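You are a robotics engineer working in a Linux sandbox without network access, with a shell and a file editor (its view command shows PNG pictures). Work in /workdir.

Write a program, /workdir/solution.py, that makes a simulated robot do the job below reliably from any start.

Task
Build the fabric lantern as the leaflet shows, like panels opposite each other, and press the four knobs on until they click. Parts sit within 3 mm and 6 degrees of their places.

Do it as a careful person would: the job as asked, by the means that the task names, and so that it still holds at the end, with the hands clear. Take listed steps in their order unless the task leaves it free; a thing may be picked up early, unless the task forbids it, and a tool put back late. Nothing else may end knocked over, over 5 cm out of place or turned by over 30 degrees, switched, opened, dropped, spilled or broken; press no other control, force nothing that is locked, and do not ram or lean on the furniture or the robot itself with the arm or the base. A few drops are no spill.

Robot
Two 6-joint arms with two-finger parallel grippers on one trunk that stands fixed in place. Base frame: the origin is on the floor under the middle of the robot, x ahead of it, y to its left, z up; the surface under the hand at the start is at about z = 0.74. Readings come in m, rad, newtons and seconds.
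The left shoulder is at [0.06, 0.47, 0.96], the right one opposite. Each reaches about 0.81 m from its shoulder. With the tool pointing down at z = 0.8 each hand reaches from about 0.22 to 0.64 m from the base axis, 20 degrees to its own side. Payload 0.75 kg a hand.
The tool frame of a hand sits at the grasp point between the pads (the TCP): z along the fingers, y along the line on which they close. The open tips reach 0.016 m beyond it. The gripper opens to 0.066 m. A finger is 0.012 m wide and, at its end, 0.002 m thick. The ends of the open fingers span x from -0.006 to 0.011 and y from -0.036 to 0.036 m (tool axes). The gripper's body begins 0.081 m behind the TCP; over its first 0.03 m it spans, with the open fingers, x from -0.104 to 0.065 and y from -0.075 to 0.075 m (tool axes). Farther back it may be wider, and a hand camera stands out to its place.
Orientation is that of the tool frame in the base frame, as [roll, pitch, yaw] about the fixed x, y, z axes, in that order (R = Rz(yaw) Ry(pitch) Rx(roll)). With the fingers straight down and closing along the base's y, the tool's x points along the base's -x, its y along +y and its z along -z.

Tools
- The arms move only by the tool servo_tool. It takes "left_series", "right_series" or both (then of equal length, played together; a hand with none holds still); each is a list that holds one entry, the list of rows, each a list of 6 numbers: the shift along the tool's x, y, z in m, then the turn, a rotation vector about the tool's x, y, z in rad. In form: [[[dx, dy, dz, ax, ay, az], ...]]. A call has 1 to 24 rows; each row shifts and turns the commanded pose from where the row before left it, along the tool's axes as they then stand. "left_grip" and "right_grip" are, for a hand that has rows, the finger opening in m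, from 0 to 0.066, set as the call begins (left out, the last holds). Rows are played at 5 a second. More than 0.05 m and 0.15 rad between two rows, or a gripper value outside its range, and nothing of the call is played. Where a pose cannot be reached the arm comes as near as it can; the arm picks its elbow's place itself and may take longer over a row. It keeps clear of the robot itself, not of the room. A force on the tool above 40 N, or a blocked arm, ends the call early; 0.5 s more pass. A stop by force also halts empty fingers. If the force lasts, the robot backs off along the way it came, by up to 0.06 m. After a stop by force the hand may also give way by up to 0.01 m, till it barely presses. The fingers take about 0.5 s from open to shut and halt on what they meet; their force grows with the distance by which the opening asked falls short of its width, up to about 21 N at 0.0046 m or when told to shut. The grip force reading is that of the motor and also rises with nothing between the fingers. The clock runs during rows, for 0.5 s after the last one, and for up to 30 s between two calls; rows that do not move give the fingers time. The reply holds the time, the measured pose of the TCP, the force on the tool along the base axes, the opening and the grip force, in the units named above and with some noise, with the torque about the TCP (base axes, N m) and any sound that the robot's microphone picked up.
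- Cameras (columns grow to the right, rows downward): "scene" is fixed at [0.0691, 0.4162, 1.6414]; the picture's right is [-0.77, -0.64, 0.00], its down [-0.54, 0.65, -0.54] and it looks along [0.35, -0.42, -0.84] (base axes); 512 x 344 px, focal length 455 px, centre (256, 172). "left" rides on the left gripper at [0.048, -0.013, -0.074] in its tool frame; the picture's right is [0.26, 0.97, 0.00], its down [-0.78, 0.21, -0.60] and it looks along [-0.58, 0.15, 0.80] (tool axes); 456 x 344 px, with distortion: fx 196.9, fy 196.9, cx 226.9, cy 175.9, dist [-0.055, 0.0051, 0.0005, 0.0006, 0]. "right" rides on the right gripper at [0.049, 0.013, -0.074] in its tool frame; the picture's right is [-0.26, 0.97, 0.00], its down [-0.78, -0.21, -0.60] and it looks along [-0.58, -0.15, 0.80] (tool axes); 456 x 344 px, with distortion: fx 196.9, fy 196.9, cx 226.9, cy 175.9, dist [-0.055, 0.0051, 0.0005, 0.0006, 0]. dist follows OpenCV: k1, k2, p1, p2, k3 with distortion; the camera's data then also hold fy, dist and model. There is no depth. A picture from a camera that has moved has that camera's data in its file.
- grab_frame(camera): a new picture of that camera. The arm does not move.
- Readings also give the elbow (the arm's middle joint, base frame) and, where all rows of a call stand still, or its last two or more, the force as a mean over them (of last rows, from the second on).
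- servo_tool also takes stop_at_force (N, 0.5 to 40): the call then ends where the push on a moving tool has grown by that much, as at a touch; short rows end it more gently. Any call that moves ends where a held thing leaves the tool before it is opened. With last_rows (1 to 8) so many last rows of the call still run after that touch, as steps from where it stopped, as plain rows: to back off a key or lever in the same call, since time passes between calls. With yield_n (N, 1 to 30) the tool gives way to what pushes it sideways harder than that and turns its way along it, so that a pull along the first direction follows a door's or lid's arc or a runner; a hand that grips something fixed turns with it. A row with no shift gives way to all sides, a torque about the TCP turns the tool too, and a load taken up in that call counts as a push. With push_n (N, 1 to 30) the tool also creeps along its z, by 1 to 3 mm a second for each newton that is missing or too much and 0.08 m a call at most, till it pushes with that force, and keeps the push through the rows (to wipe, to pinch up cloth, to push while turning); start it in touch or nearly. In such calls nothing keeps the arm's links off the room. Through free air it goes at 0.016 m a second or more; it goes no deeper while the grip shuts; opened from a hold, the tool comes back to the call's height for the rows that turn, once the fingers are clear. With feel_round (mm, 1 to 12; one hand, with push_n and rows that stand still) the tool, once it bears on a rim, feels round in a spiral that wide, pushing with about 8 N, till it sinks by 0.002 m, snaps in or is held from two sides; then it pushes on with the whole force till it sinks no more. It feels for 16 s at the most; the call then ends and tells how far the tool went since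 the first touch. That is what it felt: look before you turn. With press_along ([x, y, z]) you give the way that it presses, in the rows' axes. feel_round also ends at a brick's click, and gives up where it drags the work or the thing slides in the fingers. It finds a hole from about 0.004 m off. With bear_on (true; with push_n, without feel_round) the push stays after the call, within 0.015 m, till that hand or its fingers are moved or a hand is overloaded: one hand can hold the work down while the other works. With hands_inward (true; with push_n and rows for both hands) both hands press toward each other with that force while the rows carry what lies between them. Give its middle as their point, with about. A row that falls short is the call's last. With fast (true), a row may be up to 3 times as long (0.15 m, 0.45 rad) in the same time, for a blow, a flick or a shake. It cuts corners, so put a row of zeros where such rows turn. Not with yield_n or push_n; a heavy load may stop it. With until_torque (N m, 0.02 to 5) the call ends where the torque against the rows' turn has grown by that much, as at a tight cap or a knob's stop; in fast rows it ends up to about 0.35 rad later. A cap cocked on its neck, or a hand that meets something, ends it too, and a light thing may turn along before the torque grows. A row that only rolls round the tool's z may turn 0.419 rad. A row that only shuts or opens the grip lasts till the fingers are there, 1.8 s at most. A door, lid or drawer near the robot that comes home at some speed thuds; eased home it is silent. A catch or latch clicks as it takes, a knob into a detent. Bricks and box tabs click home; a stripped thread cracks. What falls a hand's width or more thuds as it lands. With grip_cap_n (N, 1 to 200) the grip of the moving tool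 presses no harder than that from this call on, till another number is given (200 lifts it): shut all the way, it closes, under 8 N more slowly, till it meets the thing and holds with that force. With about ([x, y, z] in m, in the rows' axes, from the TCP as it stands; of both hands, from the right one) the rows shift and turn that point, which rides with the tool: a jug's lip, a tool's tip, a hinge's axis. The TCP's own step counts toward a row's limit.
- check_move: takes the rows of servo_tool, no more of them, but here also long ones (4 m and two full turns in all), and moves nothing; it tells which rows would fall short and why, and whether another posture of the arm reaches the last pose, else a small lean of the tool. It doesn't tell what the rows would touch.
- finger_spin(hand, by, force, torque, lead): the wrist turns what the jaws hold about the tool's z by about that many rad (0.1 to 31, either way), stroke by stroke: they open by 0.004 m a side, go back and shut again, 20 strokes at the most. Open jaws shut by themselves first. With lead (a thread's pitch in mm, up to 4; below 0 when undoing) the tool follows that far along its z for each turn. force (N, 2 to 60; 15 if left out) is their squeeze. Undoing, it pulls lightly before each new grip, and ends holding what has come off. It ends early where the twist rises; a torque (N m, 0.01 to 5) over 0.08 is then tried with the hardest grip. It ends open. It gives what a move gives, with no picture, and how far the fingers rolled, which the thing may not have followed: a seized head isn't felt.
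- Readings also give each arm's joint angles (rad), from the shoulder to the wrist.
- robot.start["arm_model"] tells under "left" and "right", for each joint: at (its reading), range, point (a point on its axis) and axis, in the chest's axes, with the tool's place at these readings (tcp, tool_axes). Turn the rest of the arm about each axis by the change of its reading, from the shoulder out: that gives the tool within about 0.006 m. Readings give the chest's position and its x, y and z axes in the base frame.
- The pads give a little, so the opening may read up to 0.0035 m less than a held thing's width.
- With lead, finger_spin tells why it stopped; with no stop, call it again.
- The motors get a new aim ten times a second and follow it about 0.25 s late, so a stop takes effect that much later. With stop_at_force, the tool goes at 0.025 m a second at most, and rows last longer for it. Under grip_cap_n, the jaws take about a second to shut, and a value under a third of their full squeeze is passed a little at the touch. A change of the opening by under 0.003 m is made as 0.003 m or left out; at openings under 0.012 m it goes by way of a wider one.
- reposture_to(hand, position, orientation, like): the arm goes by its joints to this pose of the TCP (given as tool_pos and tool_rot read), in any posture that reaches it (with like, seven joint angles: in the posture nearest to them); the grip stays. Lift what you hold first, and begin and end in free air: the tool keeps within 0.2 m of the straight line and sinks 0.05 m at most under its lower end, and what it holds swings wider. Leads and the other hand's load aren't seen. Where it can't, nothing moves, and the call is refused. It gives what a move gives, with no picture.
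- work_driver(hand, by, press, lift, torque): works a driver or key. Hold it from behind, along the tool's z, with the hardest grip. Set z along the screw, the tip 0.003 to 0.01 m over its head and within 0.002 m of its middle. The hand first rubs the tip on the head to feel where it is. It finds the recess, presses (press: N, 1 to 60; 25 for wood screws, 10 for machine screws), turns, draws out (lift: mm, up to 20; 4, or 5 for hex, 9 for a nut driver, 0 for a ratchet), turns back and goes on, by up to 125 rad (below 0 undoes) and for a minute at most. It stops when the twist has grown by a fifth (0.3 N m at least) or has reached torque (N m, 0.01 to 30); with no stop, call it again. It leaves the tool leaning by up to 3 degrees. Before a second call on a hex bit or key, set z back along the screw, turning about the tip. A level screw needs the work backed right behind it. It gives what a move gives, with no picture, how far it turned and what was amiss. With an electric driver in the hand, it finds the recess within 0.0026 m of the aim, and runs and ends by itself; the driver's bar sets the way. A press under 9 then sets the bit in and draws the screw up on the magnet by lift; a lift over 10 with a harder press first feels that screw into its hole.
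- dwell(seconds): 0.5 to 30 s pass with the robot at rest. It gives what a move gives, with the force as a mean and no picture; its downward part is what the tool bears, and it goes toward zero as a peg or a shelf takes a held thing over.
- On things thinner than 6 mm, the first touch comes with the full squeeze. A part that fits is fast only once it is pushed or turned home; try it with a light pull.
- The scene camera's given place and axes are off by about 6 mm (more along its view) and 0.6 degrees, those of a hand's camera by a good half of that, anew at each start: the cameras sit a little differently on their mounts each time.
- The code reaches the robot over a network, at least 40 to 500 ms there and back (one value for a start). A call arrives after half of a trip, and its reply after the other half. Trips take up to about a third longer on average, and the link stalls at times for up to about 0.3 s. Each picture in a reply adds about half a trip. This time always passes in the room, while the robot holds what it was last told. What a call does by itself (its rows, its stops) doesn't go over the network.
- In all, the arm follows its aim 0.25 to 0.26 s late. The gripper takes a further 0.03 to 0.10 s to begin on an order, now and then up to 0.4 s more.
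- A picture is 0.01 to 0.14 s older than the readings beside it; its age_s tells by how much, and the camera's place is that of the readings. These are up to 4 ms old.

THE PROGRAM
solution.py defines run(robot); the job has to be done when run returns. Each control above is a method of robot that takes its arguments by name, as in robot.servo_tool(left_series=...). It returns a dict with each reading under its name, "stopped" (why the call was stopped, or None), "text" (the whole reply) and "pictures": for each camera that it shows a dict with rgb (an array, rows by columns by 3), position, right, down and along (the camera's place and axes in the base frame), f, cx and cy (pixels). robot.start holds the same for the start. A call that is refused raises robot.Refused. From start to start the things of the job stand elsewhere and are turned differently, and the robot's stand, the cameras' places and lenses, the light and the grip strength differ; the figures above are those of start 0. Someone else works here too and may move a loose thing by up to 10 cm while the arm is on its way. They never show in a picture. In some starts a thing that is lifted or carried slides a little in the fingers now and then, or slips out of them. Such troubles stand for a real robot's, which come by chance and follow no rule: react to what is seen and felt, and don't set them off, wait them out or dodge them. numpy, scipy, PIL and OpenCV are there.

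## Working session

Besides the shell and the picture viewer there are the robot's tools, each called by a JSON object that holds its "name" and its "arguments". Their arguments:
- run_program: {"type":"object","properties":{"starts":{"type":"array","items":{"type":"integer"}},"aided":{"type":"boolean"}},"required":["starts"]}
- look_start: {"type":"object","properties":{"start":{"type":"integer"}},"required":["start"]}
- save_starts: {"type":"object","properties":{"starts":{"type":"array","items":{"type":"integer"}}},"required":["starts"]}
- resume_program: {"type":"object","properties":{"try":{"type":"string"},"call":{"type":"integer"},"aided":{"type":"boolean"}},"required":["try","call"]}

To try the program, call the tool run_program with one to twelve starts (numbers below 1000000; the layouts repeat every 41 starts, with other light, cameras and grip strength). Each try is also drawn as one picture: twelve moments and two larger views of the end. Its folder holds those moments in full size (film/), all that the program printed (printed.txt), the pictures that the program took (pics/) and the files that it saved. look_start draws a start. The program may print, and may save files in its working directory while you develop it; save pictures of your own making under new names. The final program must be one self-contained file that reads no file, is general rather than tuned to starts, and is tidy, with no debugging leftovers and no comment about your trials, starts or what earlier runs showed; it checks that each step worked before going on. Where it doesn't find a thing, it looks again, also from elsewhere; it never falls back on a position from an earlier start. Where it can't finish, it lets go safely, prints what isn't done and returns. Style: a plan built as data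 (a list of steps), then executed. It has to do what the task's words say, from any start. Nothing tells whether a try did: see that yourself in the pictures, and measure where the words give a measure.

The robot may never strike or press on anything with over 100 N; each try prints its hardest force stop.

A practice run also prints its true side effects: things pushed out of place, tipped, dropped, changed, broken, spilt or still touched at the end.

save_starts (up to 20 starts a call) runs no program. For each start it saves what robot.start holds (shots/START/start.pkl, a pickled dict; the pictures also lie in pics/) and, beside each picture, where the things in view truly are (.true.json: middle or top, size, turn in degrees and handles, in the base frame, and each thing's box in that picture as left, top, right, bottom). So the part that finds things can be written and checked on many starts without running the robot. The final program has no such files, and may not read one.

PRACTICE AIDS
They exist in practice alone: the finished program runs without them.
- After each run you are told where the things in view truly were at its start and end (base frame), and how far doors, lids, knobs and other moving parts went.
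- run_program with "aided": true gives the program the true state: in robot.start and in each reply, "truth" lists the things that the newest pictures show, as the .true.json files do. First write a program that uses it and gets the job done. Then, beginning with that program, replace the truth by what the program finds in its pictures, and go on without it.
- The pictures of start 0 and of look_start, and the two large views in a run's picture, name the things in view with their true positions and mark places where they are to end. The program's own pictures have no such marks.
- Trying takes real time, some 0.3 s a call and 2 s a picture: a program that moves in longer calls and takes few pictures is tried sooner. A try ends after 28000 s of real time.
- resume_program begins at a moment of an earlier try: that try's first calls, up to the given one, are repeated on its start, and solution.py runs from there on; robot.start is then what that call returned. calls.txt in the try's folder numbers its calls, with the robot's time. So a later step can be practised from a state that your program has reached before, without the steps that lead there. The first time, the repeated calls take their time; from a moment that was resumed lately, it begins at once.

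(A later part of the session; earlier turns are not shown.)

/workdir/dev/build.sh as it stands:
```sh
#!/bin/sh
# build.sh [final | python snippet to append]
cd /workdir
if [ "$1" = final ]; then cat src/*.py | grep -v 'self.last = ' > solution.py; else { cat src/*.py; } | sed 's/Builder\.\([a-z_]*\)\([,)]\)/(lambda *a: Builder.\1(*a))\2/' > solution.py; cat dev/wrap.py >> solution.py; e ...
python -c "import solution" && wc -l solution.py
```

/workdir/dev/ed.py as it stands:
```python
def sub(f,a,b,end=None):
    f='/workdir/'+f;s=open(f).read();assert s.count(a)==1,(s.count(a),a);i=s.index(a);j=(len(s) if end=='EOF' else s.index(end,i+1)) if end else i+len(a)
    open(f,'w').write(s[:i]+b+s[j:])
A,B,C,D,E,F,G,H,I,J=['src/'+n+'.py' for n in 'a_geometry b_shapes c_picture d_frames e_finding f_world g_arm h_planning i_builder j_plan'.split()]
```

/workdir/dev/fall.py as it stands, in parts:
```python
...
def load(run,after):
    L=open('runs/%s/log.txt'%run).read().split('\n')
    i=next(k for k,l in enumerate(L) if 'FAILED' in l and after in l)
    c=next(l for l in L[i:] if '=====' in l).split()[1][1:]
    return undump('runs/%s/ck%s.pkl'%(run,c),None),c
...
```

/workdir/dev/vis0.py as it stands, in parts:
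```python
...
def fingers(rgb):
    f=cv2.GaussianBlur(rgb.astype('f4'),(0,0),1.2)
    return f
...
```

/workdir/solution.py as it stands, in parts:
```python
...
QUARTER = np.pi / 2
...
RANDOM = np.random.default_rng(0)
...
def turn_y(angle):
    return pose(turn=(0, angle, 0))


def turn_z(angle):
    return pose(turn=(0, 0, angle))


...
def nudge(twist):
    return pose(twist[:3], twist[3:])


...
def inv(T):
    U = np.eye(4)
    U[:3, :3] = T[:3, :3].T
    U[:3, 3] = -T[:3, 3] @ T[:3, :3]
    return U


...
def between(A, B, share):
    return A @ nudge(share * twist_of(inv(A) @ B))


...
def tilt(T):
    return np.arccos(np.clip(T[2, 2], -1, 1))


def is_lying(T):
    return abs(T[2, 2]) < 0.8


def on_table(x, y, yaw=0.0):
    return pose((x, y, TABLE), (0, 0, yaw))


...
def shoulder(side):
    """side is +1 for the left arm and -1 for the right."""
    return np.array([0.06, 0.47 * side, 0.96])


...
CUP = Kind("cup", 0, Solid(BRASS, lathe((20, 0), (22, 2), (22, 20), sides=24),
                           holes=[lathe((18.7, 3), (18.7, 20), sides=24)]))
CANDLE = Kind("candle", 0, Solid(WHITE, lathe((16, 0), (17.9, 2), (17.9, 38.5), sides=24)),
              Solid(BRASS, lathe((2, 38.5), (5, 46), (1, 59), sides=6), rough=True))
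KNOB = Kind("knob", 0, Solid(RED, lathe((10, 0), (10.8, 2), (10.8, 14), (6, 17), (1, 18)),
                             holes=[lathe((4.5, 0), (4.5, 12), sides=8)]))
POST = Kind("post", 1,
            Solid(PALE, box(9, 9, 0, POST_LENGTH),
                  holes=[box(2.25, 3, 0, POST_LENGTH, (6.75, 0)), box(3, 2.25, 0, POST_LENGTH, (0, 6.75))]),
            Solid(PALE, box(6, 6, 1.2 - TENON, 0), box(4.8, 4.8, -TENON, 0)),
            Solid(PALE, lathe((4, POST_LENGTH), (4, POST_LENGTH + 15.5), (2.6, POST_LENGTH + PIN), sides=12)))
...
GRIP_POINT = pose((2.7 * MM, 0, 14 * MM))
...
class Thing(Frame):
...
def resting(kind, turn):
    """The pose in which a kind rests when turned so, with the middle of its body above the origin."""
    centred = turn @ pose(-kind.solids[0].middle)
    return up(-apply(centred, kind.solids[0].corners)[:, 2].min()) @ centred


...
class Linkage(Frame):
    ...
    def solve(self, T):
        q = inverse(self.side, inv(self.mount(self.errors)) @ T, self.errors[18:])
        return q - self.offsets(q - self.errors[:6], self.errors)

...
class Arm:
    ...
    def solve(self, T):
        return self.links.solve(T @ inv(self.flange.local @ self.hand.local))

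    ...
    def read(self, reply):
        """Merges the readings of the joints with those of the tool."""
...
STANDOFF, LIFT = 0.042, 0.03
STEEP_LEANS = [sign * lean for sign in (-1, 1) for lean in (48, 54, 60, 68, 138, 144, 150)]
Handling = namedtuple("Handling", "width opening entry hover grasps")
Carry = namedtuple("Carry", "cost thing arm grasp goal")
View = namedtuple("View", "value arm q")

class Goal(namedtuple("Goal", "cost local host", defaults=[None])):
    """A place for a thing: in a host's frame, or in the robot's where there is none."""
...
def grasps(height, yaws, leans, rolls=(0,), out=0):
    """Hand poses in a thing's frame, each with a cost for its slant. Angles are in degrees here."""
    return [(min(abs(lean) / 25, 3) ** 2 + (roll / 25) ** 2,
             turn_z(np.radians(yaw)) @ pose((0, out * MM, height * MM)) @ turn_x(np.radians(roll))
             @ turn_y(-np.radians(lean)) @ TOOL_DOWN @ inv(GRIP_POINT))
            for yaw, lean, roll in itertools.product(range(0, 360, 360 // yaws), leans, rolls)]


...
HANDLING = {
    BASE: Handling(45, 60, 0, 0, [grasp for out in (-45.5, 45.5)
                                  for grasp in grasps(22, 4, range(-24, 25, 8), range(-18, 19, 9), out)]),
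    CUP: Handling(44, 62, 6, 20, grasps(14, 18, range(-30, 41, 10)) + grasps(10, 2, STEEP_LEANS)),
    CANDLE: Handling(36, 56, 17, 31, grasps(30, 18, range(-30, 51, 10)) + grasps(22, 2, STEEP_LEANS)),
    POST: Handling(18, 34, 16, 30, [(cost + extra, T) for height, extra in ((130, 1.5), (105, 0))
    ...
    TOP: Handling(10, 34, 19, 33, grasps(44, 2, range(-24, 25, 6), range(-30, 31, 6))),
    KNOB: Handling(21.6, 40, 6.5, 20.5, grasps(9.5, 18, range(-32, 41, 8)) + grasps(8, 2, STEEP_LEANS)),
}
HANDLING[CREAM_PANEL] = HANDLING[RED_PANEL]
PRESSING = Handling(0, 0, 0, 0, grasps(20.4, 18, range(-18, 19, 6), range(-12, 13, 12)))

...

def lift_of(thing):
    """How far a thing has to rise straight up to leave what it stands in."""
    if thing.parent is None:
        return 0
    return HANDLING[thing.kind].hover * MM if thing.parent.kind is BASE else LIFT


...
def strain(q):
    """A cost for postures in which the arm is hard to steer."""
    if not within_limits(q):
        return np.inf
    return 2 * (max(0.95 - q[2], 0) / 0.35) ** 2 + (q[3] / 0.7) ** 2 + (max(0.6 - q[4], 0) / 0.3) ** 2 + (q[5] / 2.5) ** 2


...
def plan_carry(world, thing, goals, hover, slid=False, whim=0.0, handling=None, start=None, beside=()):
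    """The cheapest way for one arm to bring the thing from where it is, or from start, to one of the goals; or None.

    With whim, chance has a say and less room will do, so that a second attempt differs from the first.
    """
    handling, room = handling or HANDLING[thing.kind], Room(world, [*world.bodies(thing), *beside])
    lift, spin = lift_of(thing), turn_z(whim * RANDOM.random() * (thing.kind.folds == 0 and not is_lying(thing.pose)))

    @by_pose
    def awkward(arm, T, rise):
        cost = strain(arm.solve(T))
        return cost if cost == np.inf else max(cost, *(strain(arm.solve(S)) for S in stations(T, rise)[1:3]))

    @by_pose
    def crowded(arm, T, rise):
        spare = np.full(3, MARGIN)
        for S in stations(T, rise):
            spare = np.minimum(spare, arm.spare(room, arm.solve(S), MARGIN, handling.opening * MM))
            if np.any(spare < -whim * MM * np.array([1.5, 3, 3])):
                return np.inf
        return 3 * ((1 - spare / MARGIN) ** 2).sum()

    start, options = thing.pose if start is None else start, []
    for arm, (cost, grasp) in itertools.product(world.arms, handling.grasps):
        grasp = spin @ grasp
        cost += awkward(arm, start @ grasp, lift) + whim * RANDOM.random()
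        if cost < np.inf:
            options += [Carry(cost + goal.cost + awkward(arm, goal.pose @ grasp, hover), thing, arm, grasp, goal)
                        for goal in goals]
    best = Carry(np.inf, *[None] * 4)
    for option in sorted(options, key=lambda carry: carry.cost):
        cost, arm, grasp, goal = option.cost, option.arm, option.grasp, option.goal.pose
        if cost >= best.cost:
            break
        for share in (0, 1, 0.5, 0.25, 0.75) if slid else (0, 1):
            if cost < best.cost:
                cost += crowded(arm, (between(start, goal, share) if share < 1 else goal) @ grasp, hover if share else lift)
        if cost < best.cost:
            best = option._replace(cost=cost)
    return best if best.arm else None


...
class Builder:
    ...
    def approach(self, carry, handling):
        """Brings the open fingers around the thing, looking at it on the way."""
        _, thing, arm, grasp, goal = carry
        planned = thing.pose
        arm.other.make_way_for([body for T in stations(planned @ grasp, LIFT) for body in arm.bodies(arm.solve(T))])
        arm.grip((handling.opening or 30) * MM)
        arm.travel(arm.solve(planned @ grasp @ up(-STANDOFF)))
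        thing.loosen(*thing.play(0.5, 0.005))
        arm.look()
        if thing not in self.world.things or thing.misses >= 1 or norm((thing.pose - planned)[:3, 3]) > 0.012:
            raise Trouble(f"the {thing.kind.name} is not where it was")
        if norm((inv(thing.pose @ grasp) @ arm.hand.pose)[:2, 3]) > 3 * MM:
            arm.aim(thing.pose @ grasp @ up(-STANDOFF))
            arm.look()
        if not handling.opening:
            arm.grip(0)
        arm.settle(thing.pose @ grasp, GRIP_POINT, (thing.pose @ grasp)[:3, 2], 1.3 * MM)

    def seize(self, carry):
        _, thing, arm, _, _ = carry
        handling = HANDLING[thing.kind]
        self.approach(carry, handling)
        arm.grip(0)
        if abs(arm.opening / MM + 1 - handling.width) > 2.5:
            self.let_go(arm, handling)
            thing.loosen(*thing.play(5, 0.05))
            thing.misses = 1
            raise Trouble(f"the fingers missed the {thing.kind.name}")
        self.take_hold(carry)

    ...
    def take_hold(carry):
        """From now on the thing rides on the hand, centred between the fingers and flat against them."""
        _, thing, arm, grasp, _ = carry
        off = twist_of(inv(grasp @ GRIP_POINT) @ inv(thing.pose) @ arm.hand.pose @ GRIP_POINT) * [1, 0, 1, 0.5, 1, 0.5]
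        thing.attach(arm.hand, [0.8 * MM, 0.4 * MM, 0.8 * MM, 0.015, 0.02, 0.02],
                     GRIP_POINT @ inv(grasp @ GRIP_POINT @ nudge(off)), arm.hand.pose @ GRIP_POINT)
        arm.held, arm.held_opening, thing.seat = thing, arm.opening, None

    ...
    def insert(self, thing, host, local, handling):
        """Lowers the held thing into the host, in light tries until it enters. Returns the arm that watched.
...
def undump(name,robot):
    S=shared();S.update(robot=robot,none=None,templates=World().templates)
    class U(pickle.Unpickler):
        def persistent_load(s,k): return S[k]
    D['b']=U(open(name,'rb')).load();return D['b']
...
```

```bash
cd /workdir && cat dev/rp.py; ls runs/029_start25/pics | head -3; sed -n '/^def best_draw/,$p' src/d_frames.py; cat src/c_picture.py
```

```text
# replay of a recorded run through the current filter code:  rp.py RUN upto [show_from] ; keeps overlays in /tmp/rp/
import glob
for _f in sorted(glob.glob('/workdir/src/*.py')): exec(compile(open(_f).read(),_f,'exec'))
exec(open('/workdir/dev/wrap.py').read())
import re,json
NM={'lantern base':BASE,'brass candle cup':CUP,'battery candle':CANDLE,'grooved post':POST,'red lantern panel':RED_PANEL,'cream lantern panel':CREAM_PANEL,'lantern top frame':TOP,'red knob':KNOB,'post block':POST_RACK,'panel block':PANEL_RACK}
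def true_of(th,T):
    c=[np.array(t['centre']) for t in T if NM.get(t['name']) is th.kind]
    c=min(c,key=lambda p:norm(p-th.middle)) if c else None
    return c if c is not None and norm(c-th.middle)<.035 else None
def replay(runname,upto,hook=None,show=1e9):
    global log
    d='/workdir/runs/%s/'%runname;rec=pickle.load(open(d+'rec2.pkl','rb'))[0];os.makedirs('/tmp/rp/'+runname,exist_ok=True);os.chdir('/tmp/rp/'+runname)
    ev={}
    for l in open(d+'log.txt'):
        if m:=re.match(r' *\S+ c(\d+) +(>.*|=====.*)',l): ev.setdefault(int(m[1]),[]).append(m[2])
    pics={h:[p for p in sorted(glob.glob(d+'pics/*_%s.png'%h),key=lambda p:int(p.split('/')[-1].split('_')[0]))][1:] for h in('left','right')}
    log=lambda *a:D['n']>=show and print('c%d'%D['n'],*a)
    class R: start=rec[0][2]
    Arm.take_command=lambda a:None;D['n']=0;D['quiet']=1;D.pop('ins',0);b=Builder(R);w=b.world;A={a.name:a for a in b.arms};carry=None;seat=None;slide=2;done=None;last=None
    for n,(name,k,o) in enumerate(rec[:upto+1]):
        D['n']=n;D['quiet']=n<show
        if name=='grab_frame':
            a=A[k['camera']];p=dict(o['pictures'][a.name]);p['rgb']=cv2.imread(pics[a.name].pop(0))[...,::-1].copy()
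            for x in b.arms:
                if x.held and last!='grab_frame':
                    Arm.look=lambda a:None;b.look_at_load(x,slide);slide=.1
                    if 'ins' in D: D['ins'][1].loosen(*D['ins'][1].play(.2,.002))
            if hook: hook(b,a,n,p,o,0)
            a.see(p)
            if hook: hook(b,a,n,p,o,1)
        elif n:
            for a in b.arms:
                a.read(o);g=k.get(a.name+'_grip')
                if g==0 and carry and a.opening>.002:
                    th=carry;G=inv(th.pose)@a.hand.pose
                    b.take_hold(Carry(0,th,a,min((T for c,T in HANDLING[th.kind].grasps),key=lambda T:norm(twist_of(inv(T)@G)*[9,9,9,1,1,1])),None));slide=2
                elif g and a.held:
                    th=a.held
                    if 'ins' in D: th.attach(D['ins'][1],spread(1,1.5,.015,.02*(th.kind.folds>0)));done=D['ins'];done[1].loosen(*done[1].play(.5,.005));a.held=None
                    else: th.attach(None,spread(.1,.1,.001,0),on_table(*th.pose[:2,3],heading(th.pose)));a.held=None;th.loosen(*th.play(3,.04))
                if a.held and 'ins' in D and (inv(D['ins'][1].pose@D['ins'][2])@a.held.pose)[2,3]<(HANDLING[a.held.kind].entry+2)*MM: slide=1
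        last=name
        for e in ev.get(n,[]):
            if e.startswith('====='):
                if done: done[0].attach(done[1],spread(.3,.15,.003,.025*(done[0].kind is POST)+.004),done[2]);done[0].seat=seat;done=None
                D.pop('ins',0);st=next(s for s in ALL if s.text==e[6:].strip());seat=st.arguments[0] if st.arguments else None
                if 'the cup into' in e:
                    B=w.all(BASE)[0];B.rename_sides(turn_z(QUARTER*round((-1.17-heading(B.pose))/QUARTER)))
            if m:=re.match(r'>seize +([a-z ]+)\[(.*?)\]',e): carry=min([t for t in w.things if t.kind.name==m[1]],key=lambda t:norm(t.middle*1e3-np.array(m[2].split(),float)),default=None)
            if e.startswith('>insert'):
                th=next(a.held for a in b.arms if a.held);B=w.all(BASE)[0]
                D['ins']=th,B,min(turnings(th.kind,seat.local),key=lambda T:norm(twist_of(inv(B.pose@T)@th.pose)[3:]))
    return b
if __name__=='__main__':
    E={}
    def hook(b,a,n,p,o,post):
        h=[x.held for x in b.arms if x.held]
        if post and h and 'ins' in D:
            t,tb=true_of(h[0],o['truth']),true_of(D['ins'][1],o['truth'])
            q=[x for x in D['q'] if x[0]=='*']
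            if t is not None and tb is not None: E.setdefault(h[0],[]).append((n,a.held is h[0],(h[0].middle-D['ins'][1].middle-t+tb)*1e3,q[0].split(':')[1]+'!'*('!' in q[0]) if q else '-'))
    t=time.time();b=replay(sys.argv[1],int(sys.argv[2]),hook,int(sys.argv[3]) if sys.argv[3:] else 1e9)
    for th,L in E.items():
        X=np.array([x[2] for x in L]);print(sys.argv[1][-7:],th.kind.name[:4],'c%d'%L[0][0],'n',len(L),'err',X[1:].mean(0),'max',abs(X[1:]).max(0),'own',*[x[3] for x in L if x[1]][:3],'watch',*[x[3] for x in L if not x[1]][:3])
    print('%.0f s'%(time.time()-t))
000_left.json
000_left.png
000_right.json
def best_draw(score, slopes, start, widest, finest):
    """The draw from a standard normal distribution with the best score(draws, width), in ever narrower rounds.

    The slopes tell how far a draw moves the points of an outline; widths are such moves in pixels.
    """
    best, width = start[None], min(norm(slopes) / np.sqrt(len(slopes)) * 2, widest)
    for number in itertools.count():
        narrow = np.linalg.inv((4 if number else 0.5) * np.eye(6) + slopes.T @ slopes * 2 / len(slopes) / width**2)
        steps = RANDOM.normal(size=(250 if number else 600, 6)) @ np.linalg.cholesky(narrow).T
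        draws = np.vstack([np.zeros(6), best, RANDOM.choice(best, len(steps)) + steps])
        width /= 2
        best = draws[np.argsort(-score(draws, width))[:10]]
        if width < finest:
            return best[0]


def edge_score(sure, slopes, start, draws, width):
    """The log odds of draws, from how sure an edge is at each of the STEPS across each point of an outline."""
    kernel = np.exp(-0.5 * ((STEPS[:, None] - STEPS) / max(width, 0.6)) ** 2)
    table = np.pad((sure**3 @ kernel**3) ** (1 / 3), ((0, 0), (1, 1)))
    steps = (2 * ((draws - start) @ slopes.T - STEPS[0]) + 1.5).clip(0, len(STEPS) + 1).astype(int)
    return 2 * table[np.arange(len(table)), steps].sum(1) - 0.5 * (draws**2).sum(1)


def best_jump(score, draw, slopes, weights, misses, sure):
    """Improves a draw by jumps that bring one point onto an edge and move the others as little as can be."""
    ways = slopes @ np.linalg.inv(np.eye(6) + slopes.T * weights @ slopes)
    point, step = np.nonzero(sure > 0.5)
    ways, start = (ways / ((ways * slopes).sum(1, keepdims=True) + 1e-9))[point], draw
    for _ in range(4):
        draws = np.vstack([draw, draw + ways * (misses[point, step] - slopes[point] @ (draw - start))[:, None]])
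        draw = draws[score(draws, 0.9).argmax()]
    return draw


class Matcher:
    """Fits one shape to a picture. All poses are in the camera's frame; others are the bodies around it."""

    def __init__(self, picture, kind, others, riders=()):
        self.picture, self.kind, self.others, self.riders = picture, kind, others, riders

    def bodies(self, X):
        return [Body(self.kind, X), *(Body(kind, X @ T) for kind, T in self.riders), *self.others]

    def place(self, X, points, directions):
        """The pixels of edge points and the normals of the edges there."""
        pixels = self.picture.project(apply(X, points))
        along = unit(self.picture.project(apply(X, points + 1e-5 * directions)) - pixels)
        return pixels, along[:, ::-1] * [1, -1]

    def outline(self, X):
        """Points on those edges that should show; their material lies against the normal.

        The points of one edge share their errors, so they weigh the less the more they are.
        """
        eye = inv(X)[:3, 3]
        ends = np.vstack([solid.edges_from(eye) for solid in self.kind.solids if not solid.rough])
        sights = unit(ends - eye)
        length = norm(sights[:, 1] - sights[:, 0], axis=1) * self.picture.focal
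        counts = np.where(length > 0.7, np.maximum(length / 3, 1), 0).astype(int)
        if not counts.any():
            return None
        shares = np.concatenate([(np.arange(n) + 0.5) / n for n in counts if n])
        starts, spans = np.repeat(ends[:, 0], counts, 0), np.repeat(ends[:, 1] - ends[:, 0], counts, 0)
        points, directions = starts + shares[:, None] * spans, unit(spans)
        unhidden = cast([Body(self.kind, X)], apply(X, points))[0] < 1.002
        pixels, normals = self.place(X, points, directions)
        keep = unhidden & self.picture.shows(pixels) & (apply(X, points)[:, 2] > 0.02)
        if keep.sum() < 6:
            return None
        edge = np.repeat(range(len(counts)), counts)
        points, directions, pixels, normals, edge = (each[keep] for each in (points, directions, pixels, normals, edge))
        probes = np.vstack([pixels + k * normals for k in (-2, -0.5, 0.5, 2)])
        near, owner, material, facing, rough = (
            a.reshape(4, len(points), *a.shape[1:]) for a in cast(self.bodies(X), self.picture.rays(probes)))
        depth = apply(X, points)[:, 2]
        clear = ~((owner > 0) & (near * (depth - 0.008) > 1)).any(0)
        even = (material[0] == material[1]) & (material[2] == material[3]) & ~rough.any(0)
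        border, lit = material[1] != material[2], facing.any(2)
        rim = ~border & (lit[1] != lit[2])
        bends = norm(np.diff(facing, axis=0), axis=2)
        crease = (bends[1] > 0.9) & (bends[0] + bends[2] < 0.9)
        flip = np.where(rim, lit[2], owner[1] != 0)
        materials = np.select([border & flip, border, rim], [material[2], material[1], LIGHT], CREASE)
        directions[flip] *= -1
        keep = clear & even & (border | crease) & (owner[1:3] == 0).any(0)
        if keep.sum() < 6:
            return None
        weights = np.where(border, 1, 0.5) / (1 + np.bincount(edge, keep)[edge] / 8)
        return Outline(points[keep], directions[keep], materials[keep], weights[keep], clear.sum() / unhidden.sum())

    def slopes(self, X, points, normals):
        """How far each point moves along its normal, in pixels, for each twist of the shape."""
        moved = np.array([apply(X @ nudge(step), points) for step in np.vstack([np.zeros(6), 1e-6 * np.eye(6)])])
        pixels = self.picture.project(moved)
        return ((pixels[1:] - pixels[0]) * normals).sum(2).T * 1e6

    def search_by_colour(self, X, outline, root):
        """The draw that lays the outline on its material; root turns draws into twists."""
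        some = RANDOM.permutation(len(outline.points))[:100]
        points, directions, materials, weights = (each[some] for each in outline[:4])
        _, normals = self.place(X, points, directions)

        def score(draws, width):
            twists = draws @ root.T
            moved = points + twists[:, None, :3] + np.cross(twists[:, None, 3:], points)
            pixels = self.picture.project(np.float32(apply(X, moved)))
            falls = [self.picture.cue(materials, pixels - k * normals) - self.picture.cue(materials, pixels + k * normals)
                     for k in (1.5, np.clip(width / 2, 3, 8))]
            return np.clip(falls, -0.2, 0.8).mean(0) @ weights / weights.sum() - 0.004 * (draws**2).sum(1)
        return best_draw(score, self.slopes(X, points, normals) @ root, np.zeros(6), np.inf, 1)

    def fit(self, X, covariance, searches=1):
        """The best match near the pose X, or None where too little of the shape can be seen."""
        outline = self.outline(X)
        if outline is None:
            return None
        root, draws = np.linalg.cholesky(covariance + 1e-12 * np.eye(6)), [np.zeros(6)]
        if ((self.slopes(X, outline.points, self.place(X, *outline[:2])[1]) @ root) ** 2).sum(1).mean() > 2.5**2:
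            draws = draws[:searches - 1] + [self.search_by_colour(X, outline, root) for _ in range(searches)]
        return max((self.refine(X, root, draw, outline) for draw in draws),
                   key=lambda match: 4 * outline.weights.sum() * match.quality - match.surprise)

    def refine(self, X, root, draw, outline):
        """The match that lays the outline on the edges near a draw."""
        drawn_at = X
        for first in (True, False):
            start, Y = draw, X @ nudge(root @ draw)
            if abs(self.place(Y, *outline[:2])[0] - self.place(drawn_at, *outline[:2])[0]).max() > 2:
                outline, drawn_at = self.outline(Y) or outline, Y
            pixels, normals = self.place(Y, *outline[:2])
            offsets, sure, fall = self.picture.edges_across(pixels, normals, outline.materials)
            slopes = self.slopes(Y, outline.points, normals)
            J, noise = slopes @ root, np.hypot(0.4, 0.3 * MM * self.picture.focal / apply(Y, outline.points)[:, 2])
            score = functools.partial(edge_score, sure * outline.weights[:, None], J, start)
            if first:
                draw = best_draw(score, J, start, 3, 0.5)
            draw = best_jump(score, draw, J, outline.weights / noise**2, offsets - (J @ (draw - start))[:, None], sure)
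            for scale in (2, 1.5, 1.2, 1.2):
                misses = (offsets - (J @ (draw - start))[:, None]) / noise[:, None]
                trust = sure / (1 + (misses / scale / 1.3) ** 2) ** 2
                best = np.arange(len(J)), trust.argmax(1)
                weight = outline.weights * trust[best] / noise**2
                draw = np.linalg.solve(np.eye(6) + J.T * weight @ J, J.T @ (weight * (offsets[best] + J @ start)))
        found = outline.weights * (2 * sure[best]).clip(0, 1) * (abs(misses[best]) < 2) / outline.weights.sum()
        self.last = outline, found
        colour = found[fall[best] > 0.15].sum() / (1.001 - np.average(outline.materials == CREASE, weights=outline.weights))
        return Match(X @ nudge(root @ draw), slopes.T * weight @ slopes, found.sum(), colour,
                     outline.weights.sum(), outline.share, draw @ draw)

    def likeness(self, X):
        """How well the colours agree: within the outline, around it, and within it if the shape were gone."""
        pixels = self.picture.project(apply(X, self.kind.points))
        pixels = RANDOM.uniform(*np.clip([pixels.min(0) - 6, pixels.max(0) + 6], 0, self.picture.size - 1), (600, 2))
        rays = self.picture.rays(pixels)
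        _, owner, material, _, rough = cast(self.bodies(X), rays)
        there, gone = self.picture.cue(material, pixels), self.picture.cue(cast(self.others, rays)[2], pixels)
        within = (owner == 0) & ~rough
        return [cue[part].sum() / max(part.sum(), 1) for cue, part in ((there, within), (there, owner < 0), (gone, within))]

# ---------------------------------------------------------------------------------------------- pictures

# Colours relative to the table, as logarithms of red / green, green / blue and brightness:
# the material, the means, the spreads, and the correlations of the pairs 0-1, 0-2 and 1-2.
COLOURS = [
    (GREEN, (0.001, 0.013, -0.19), (0.020, 0.022, 0.19), (0.24, -0.12, -0.47)),
    (GREEN, (0.002, -0.010, 0.05), (0.011, 0.016, 0.10), (-0.31, 0.21, -0.53)),
    (BLACK, (0.114, -0.037, -1.40), (0.030, 0.039, 0.22), (-0.14, -0.20, -0.24)),
    (WALNUT, (0.315, 0.082, -0.94), (0.058, 0.064, 0.29), (0.49, -0.27, -0.70)),
    (WALNUT, (0.305, 0.021, -0.57), (0.049, 0.056, 0.20), (0.91, -0.56, -0.62)),
    (PALE, (0.330, 0.298, -0.57), (0.032, 0.053, 0.24), (0.40, -0.47, -0.57)),
    (PALE, (0.348, 0.226, -0.26), (0.022, 0.030, 0.21), (0.37, -0.55, -0.12)),
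    (RED, (0.925, -0.007, -0.68), (0.184, 0.069, 0.35), (0.30, -0.37, -0.86)),
    (RED, (1.449, 0.019, -1.50), (0.366, 0.101, 0.33), (-0.62, -0.74, 0.24)),
    (BRASS, (0.360, 0.763, -0.39), (0.050, 0.100, 0.28), (0.89, -0.80, -0.73)),
    (BRASS, (0.435, 1.164, -1.05), (0.155, 0.384, 0.37), (0.89, -0.78, -0.75)),
    (WHITE, (0.124, 0.011, 0.13), (0.017, 0.049, 0.31), (-0.46, 0.46, -0.92)),
    (CREAM, (0.251, 0.152, -0.58), (0.050, 0.049, 0.24), (0.74, -0.63, -0.67)),
]
LENS = np.array([-0.055, 0.0051, 0.0005, 0.0006, 0])
STEPS = np.arange(-9, 9.1, 0.5)


def blur(image, sigma):
    return cv2.GaussianBlur(image, (0, 0), sigma)


def sample(image, pixels, how=cv2.INTER_LINEAR):
    """The image's values at an array of pixels, shaped (n, 2) or (m, n, 2)."""
    grid = np.float32(pixels.reshape(len(pixels), -1, 2))
    values = cv2.remap(image, grid, None, how, borderMode=cv2.BORDER_REPLICATE)
    return values.reshape(pixels.shape[:-1] + image.shape[2:])


class Picture:
    """A picture with its lens and, in cues, a map for each material of how much a pixel looks like it.

    LIGHT is the brightness, which falls into a hole. A CREASE may be darker on either side, so its map is blank.
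    """

    def __init__(self, data, table_colour):
        self.rgb = blur(np.float32(data["rgb"]), 0.7)
        self.size = np.array(self.rgb.shape[1::-1])
        self.focal, self.centre = data["f"], np.array([data["cx"], data["cy"]]) - 0.5
        self.lens = np.array(data.get("dist", LENS), float)
        colour = blur(self.rgb, 0.5) + 6
        red, green, blue = cv2.split(colour)
        greenish = (green > 1.05 * red) & (green > 1.06 * blue) & (green > 70)
        self.table_colour = np.median(colour[greenish], 0) if greenish.mean() > 0.04 else table_colour
        red, green, blue = cv2.split(np.log(colour / np.float32(self.table_colour)))
        self.features = np.dstack([red - green, green - blue, (red + green + blue) / 3])
        odds = np.zeros((LIGHT, *red.shape), np.float32)
        for material, mean, spread, (ab, ac, bc) in COLOURS:
            root = np.linalg.cholesky(np.array([[1, ab, ac], [ab, 1, bc], [ac, bc, 1]]) * np.outer(spread, spread))
            off = cv2.transform(self.features - np.float32(mean), np.linalg.inv(root))
            odds[material] += (1 + cv2.transform(off * off, np.ones((1, 3))) / 7) ** -5 / np.prod(np.diag(root))
        self.cues = np.concatenate([odds / (odds.sum(0) + 1e-9), self.features[None, ..., 2], 0 * odds[:1]])

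    def project(self, points):
        depth = np.maximum(points[..., 2], 1e-3)
        x, y = (points[..., 0] / depth).clip(-3, 3), (points[..., 1] / depth).clip(-3, 3)
        k1, k2, p1, p2 = self.lens[:4]
        r = np.minimum(x * x + y * y, 4)
        gain = 1 + r * (k1 + k2 * r) + 2 * (p1 * y + p2 * x)
        return np.stack([x * gain + p2 * r, y * gain + p1 * r], -1) * self.focal + self.centre

    def rays(self, pixels):
        rays = np.ones((len(pixels), 3))
        rays[:, :2] = (pixels - self.centre) / self.focal
        for _ in range(5):
            rays[:, :2] += (pixels - self.project(rays)) * 1.08 / self.focal
        return rays

    def shows(self, pixels, border=3):
        return np.all((pixels > border) & (pixels < self.size - 1 - border), -1)

    def cue(self, materials, pixels):
        """The value of each pixel in the map of its own material."""
        pixels = pixels.clip(0, self.size - 1)
        pixels[..., 1] += self.size[1] * materials
        return sample(self.cues.reshape(-1, self.size[0]), pixels)

    def edges_across(self, pixels, normals, materials):
        """For each of the STEPS along each normal: the exact offset of an edge there, how sure it is
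        that there is one, and by how much the likeness to the material falls across it."""
        steps = np.arange(STEPS[0] - 2, STEPS[-1] + 2.1, 0.5)
        line = pixels[:, None] + steps[:, None] * normals[:, None]
        along = normals[:, None, ::-1] * [1, -1]
        left, middle, right = (sample(self.rgb, line + k * along, cv2.INTER_CUBIC) for k in (-1.2, 0, 1.2))
        colour = (left + middle + right) / 3
        slope = norm(colour[:, 4:-2] - colour[:, 2:-4], axis=2)
        before, here, after = slope[:, :-2], slope[:, 1:-1], slope[:, 2:]
        contrast = (here**2 - 0.5 * ((left - right)[:, 4:-4] ** 2).sum(2)).clip(0)
        cue = self.cue(materials[:, None], line)
        green = sample(self.cues[GREEN], line) * (materials[:, None] < LIGHT)
        fall, greening = cue[:, :-8] - cue[:, 8:], green[:, 8:] - green[:, :-8]
        sure = contrast / (contrast + 30) * (0.65 + fall + greening).clip(0, 1) * ((here >= before) & (here > after))
        bend = np.minimum(before - 2 * here + after, -1e-6)
        return (STEPS + 0.25 * ((before - after) / bend).clip(-1, 1), sure,
                np.maximum(fall, greening * (cue.max(1)[:, None] > 0.3)))
```

```bash
cd /workdir && cat > dev/crops.py <<'EOF'
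# frames(run): yields (n,camera name,picture data with rgb,truth)
import pickle,glob,cv2,numpy as np,sys
def frames(run,a=0,b=1e9):
    d='/workdir/runs/%s/'%run;rec=pickle.load(open(d+'rec2.pkl','rb'))[0]
    pics={h:sorted(glob.glob(d+'pics/*_%s.png'%h),key=lambda p:int(p.split('/')[-1].split('_')[0]))[1:] for h in('left','right')}
    for n,(name,k,o) in enumerate(rec):
        if name=='grab_frame':
            f=pics[k['camera']].pop(0)
            if a<=n<=b: yield n,k['camera'],dict(o['pictures'][k['camera']],rgb=cv2.imread(f)[...,::-1].copy()),o.get('truth') or []
def crop(p,c,rad,size=130):
    v=np.array([p['right'],p['down'],p['along']])@(np.array(c)-p['position'])
    if v[2]<.03: return None,9
    u=cv2.projectPoints(v[None],np.zeros(3),np.zeros(3),np.array([[p['f'],0,p['cx']],[0,p['f'],p['cy']],[0,0,1]]),np.array(p['dist'],float))[0].ravel()
    if not(10<u[0]<446 and 10<u[1]<334): return None,9
    r=int(rad*p['f']/v[2])+14
    return cv2.resize(cv2.getRectSubPix(p['rgb'][...,::-1].copy(),(2*r,2*r),tuple(map(float,u.round()+.5))),(size,size),interpolation=cv2.INTER_CUBIC),np.linalg.norm(v)
if __name__=='__main__':
    rows=[]
    for run,a,c,rad in [(25,326,(399,-399,749),.012),(30,296,(464,-147,749),.012),(29,403,(503,-217,749),.012),(26,404,(569,95,749),.012),(27,563,(380,-269,751),.012),(27,158,(502,-116,758),.03),(26,113,(413,-95,758),.04)]:
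        L=[]
        for n,h,p,t in frames('029_start%d'%run,a,a+(150 if rad<.02 else 40)):
            im,dist=crop(p,np.array(c)/1e3,rad)
            if dist<.24: cv2.putText(im,'%d %.0f'%(n,dist*1e3),(2,12),0,.4,(0,255,255));L.append((dist,im))
        L=[im for d,im in sorted(L,key=lambda x:x[0])][:8];rows.append(np.hstack(L+[np.zeros((130,130,3),'u1')]*(8-len(L))))
    cv2.imwrite('/workdir/v/a.png',np.vstack(rows))
EOF
python dev/crops.py
```

```text
(no output)
```

View /workdir/v/a.png

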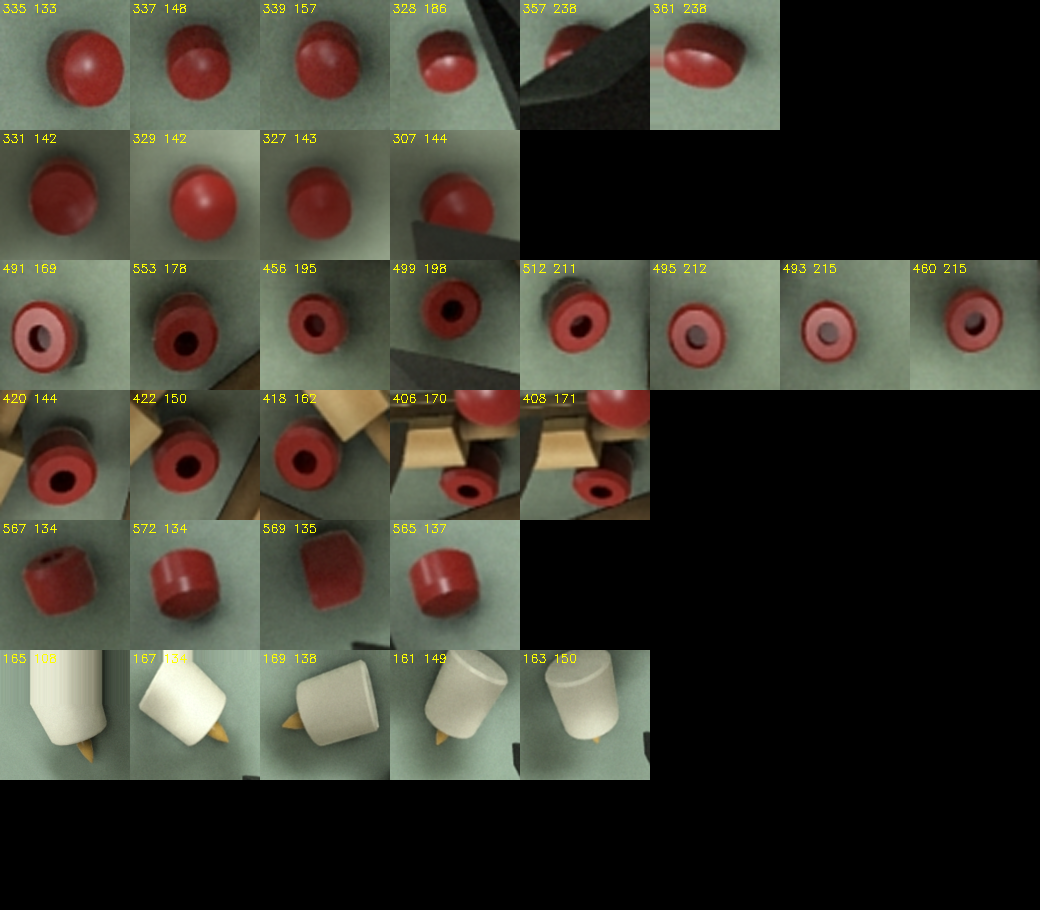

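```bash
cd /workdir && cp -r src dev/src_029 && cat > /tmp/e.py <<'EOF'
exec(open('dev/ed.py').read())
sub(H,'''Carry = namedtuple("Carry", "cost thing arm grasp goal")
''','''# The grasp is the hand's pose on the thing before the fingers shut, the hold is that pose afterwards.
Carry = namedtuple("Carry", "cost thing arm grasp hold goal")
''')
sub(H,'''STEEP_LEANS = [sign * lean for sign in (-1, 1) for lean in (48, 54, 60, 68, 138, 144, 150)]
''','')
sub(H,' + grasps(10, 2, STEEP_LEANS)','')
sub(H,' + grasps(22, 2, STEEP_LEANS)','')
sub(H,' + grasps(8, 2, STEEP_LEANS)','')
sub(H,'''PRESSING = Handling''','''FALLEN_GRASPS = {kind: [grasp for height in heights for grasp in grasps(height, 2, range(-156, 157, 6))]
                 for kind, heights in ((CUP, [10]), (CANDLE, [22]), (KNOB, [8]), (POST, [40, 75, 105, 130]))}
PRESSING = Handling''')
sub(H,'''def lift_of(thing):''','''def ways_to_grasp(kind, T, handling, whim):
    """Costs, grasps and holds for a thing at the pose T. A lying thing rolls to suit the fingers."""
    if tilt(T) < 1:
        spins, holds = [(0, whim * RANDOM.random() * (kind.folds == 0))], handling.grasps
    elif is_lying(T):
        spins, holds = [(20 * angle**2, angle) for angle in np.linspace(-0.54, 0.54, 5)], FALLEN_GRASPS[kind]
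    else:
        spins, holds = [(0, angle) for angle in np.arange(9) * np.pi / 9], FALLEN_GRASPS[kind]
    ways = [(cost + extra + whim * RANDOM.random(), turn_z(angle) @ hold, hold)
            for extra, angle in spins for cost, hold in holds]
    return [(cost, grasp, hold) for cost, grasp, hold in ways if (T @ grasp)[2, 2] < 0]


def lift_of(thing):''')
sub(H,'''    lift, spin = lift_of(thing), turn_z(whim * RANDOM.random() * (thing.kind.folds == 0 and not is_lying(thing.pose)))
''','''    lift, start = lift_of(thing), thing.pose if start is None else start
''')
sub(H,'''    start, options = thing.pose if start is None else start, []''','''    options, best = [], Carry(np.inf, *[None] * 5)
    for arm, (cost, grasp, hold) in itertools.product(world.arms, ways_to_grasp(thing.kind, start, handling, whim)):
        cost += awkward(arm, start @ grasp, lift)
        if cost < np.inf and (tilt(start) < 1 or crowded(arm, start @ grasp, lift) < np.inf):
            options += [Carry(cost + goal.cost + awkward(arm, goal.pose @ hold, hover), thing, arm, grasp, hold, goal)
                        for goal in goals]
    for option in sorted(options, key=lambda carry: carry.cost):
        cost, _, arm, grasp, hold, goal = option
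        if cost >= best.cost:
            break
        stops = [(start @ grasp, lift), (goal.pose @ hold, hover)]
        stops += [(between(start, goal.pose, share) @ hold, 0) for share in (0.5, 0.25, 0.75) if slid]
        for stop in stops:
            cost += crowded(arm, *stop) if cost < best.cost else 0
        if cost < best.cost:
            best = option._replace(cost=cost)
''','    return best if best.arm else None')
sub(H,'''        cost = strain(arm.solve(T))
''','''        cost = strain(arm.solve(T)) if T[2, 2] < 0 else np.inf
''')
sub(I,'''        _, thing, arm, grasp, goal = carry
        planned = thing.pose''','''        thing, arm, grasp, planned = carry.thing, carry.arm, carry.grasp, carry.thing.pose''')
sub(I,'''        _, thing, arm, _, _ = carry
        handling = HANDLING[thing.kind]''','''        thing, arm, handling = carry.thing, carry.arm, HANDLING[carry.thing.kind]''')
sub(I,'''        _, thing, arm, grasp, _ = carry
        off =''','''        _, thing, arm, grasp, hold, _ = carry
        off =''')
sub(I,'inv(grasp @ GRIP_POINT @ nudge(off))','inv(hold @ GRIP_POINT @ nudge(off))')
EOF
python /tmp/e.py && dev/build.sh '' && cat > dev/rightmap.py <<'EOF'
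import sys;sys.path.insert(0,'/workdir')
from solution import *
b=undump('runs/029_start27/ck169.pkl',None);w=b.world;w.things=[];w.arms=w.arms[1:]
kind={'k':KNOB,'c':CANDLE,'p':POST,'u':CUP}[sys.argv[1][0]];k=int(sys.argv[1][1])
for r in (.3,.36,.42,.48,.54,.6,.66):
    row=[]
    for be in (0,30,60,90,120,150,180) if k<2 else [0]:
        p=shoulder(-1)[:2]+r*np.array([np.cos(.7),np.sin(.7)])
        t=Thing(w,kind,None,on_table(*p,.7+np.radians(be))@resting(kind,turn_y(k*QUARTER)),np.zeros(6))
        G=[Goal(c,on_table(*(shoulder(-1)[:2]+rr*np.array([np.cos(.7),np.sin(.7)])),y)@resting(kind,turn_y(s))) for rr in ((.33,.42,.5) if kind is not POST else [.48]) for y in np.arange(0,6.28,.524 if kind is not POST else 1.571) for c,s in ([(0,0)] if kind is POST else [(0,0),(6,.35)] if k<2 else [(0,1.57),(6,1.88)])]
        t0=time.time();c=plan_carry(w,t,G,LIFT)
        row.append('%4.0f/%3.0f'%(c.cost,np.degrees(tilt(c.goal.pose))) if c else '    -   ')
    print(sys.argv[1],r,*row,'%.1fs'%(time.time()-t0))
EOF
nproc; for a in k1 c1 p1 k2 u1 u2; do OMP_NUM_THREADS=1 timeout 550 python dev/rightmap.py $a > /tmp/rm_$a.txt 2>&1 & done; wait; cat /tmp/rm_*.txt
```

```text
2264 solution.py
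2
c1 0.3    6/  0    6/  0   10/  0   20/ 20     -        -        -    1.5s
c1 0.36    6/  0    5/  0    5/  0   11/  0   16/ 20   19/ 20   23/ 20 1.2s
c1 0.42    8/  0    7/  0    5/  0    6/  0   14/  0   17/ 20   21/ 20 1.2s
c1 0.48   16/ 20   15/ 20    8/  0    6/  0    8/  0   13/  0   15/ 20 1.2s
c1 0.54     -      20/ 20   14/  0    6/  0    7/  0   11/  0   14/ 20 0.9s
c1 0.6     -        -      23/ 20   13/  0    6/  0    9/  0   13/ 20 1.0s
c1 0.66     -        -        -        -      12/  0    7/  0   12/ 20 0.8s
k1 0.3   16/ 20   15/ 20   20/ 20     -        -        -        -    1.0s
k1 0.36   16/ 20   15/ 20   15/ 20   18/ 20     -      27/ 20     -    0.6s
k1 0.42   16/ 20   15/ 20   15/ 20   16/ 20   18/ 20   22/ 20     -    0.6s
k1 0.48   20/ 20   19/ 20   16/ 20   16/ 20   17/ 20   20/ 20     -    0.7s
k1 0.54     -        -        -      15/ 20   16/ 20   18/ 20   18/ 20 0.7s
k1 0.6     -        -        -        -      16/ 20   16/ 20   17/ 20 0.6s
k1 0.66     -        -        -        -        -      16/ 20   15/ 20 0.5s
k2 0.3   19/ 90 2.7s
k2 0.36   19/ 90 2.7s
k2 0.42   19/ 90 3.1s
k2 0.48   19/ 90 3.3s
k2 0.54   20/ 90 2.7s
k2 0.6   20/ 90 2.0s
k2 0.66   20/108 1.6s
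p1 0.3   11/  0   11/  0   15/  0     -        -        -        -    1.5s
p1 0.36   11/  0   11/  0   11/  0   13/  0   18/  0   18/  0   17/  0 1.5s
p1 0.42   12/  0   11/  0   11/  0   11/  0   14/  0   17/  0   17/  0 1.3s
p1 0.48   14/  0   14/  0   12/  0   11/  0   13/  0   16/  0   16/  0 1.2s
p1 0.54   19/  0   19/  0   18/  0   11/  0   12/  0   15/  0   15/  0 0.5s
p1 0.6     -        -        -        -      11/  0   13/  0   13/  0 0.4s
p1 0.66     -        -        -        -        -      12/  0   11/  0 0.3s
u1 0.3    9/  0    9/  0   13/  0   19/ 20     -        -        -    1.5s
u1 0.36    9/  0    7/  0    8/  0   13/  0   17/ 20   22/ 20   23/ 20 1.3s
u1 0.42   13/ 20   10/  0    8/  0    9/  0   14/ 20   17/ 20   22/ 20 1.4s
u1 0.48   16/ 20   15/ 20   11/  0    8/  0   11/  0   15/ 20   19/ 20 1.4s
u1 0.54     -      22/ 20   17/ 20    8/  0   10/  0   14/ 20   14/ 20 0.6s
u1 0.6     -        -      23/ 20   15/  0    9/  0   13/  0   13/ 20 0.5s
u1 0.66     -        -        -        -      15/  0   11/  0   12/ 20 0.4s
u2 0.3   14/ 90 2.1s
u2 0.36   14/ 90 2.2s
u2 0.42   14/ 90 2.5s
u2 0.48   15/ 90 2.2s
u2 0.54   15/ 90 1.9s
u2 0.6   15/ 90 1.6s
u2 0.66   15/ 90 1.4s
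```

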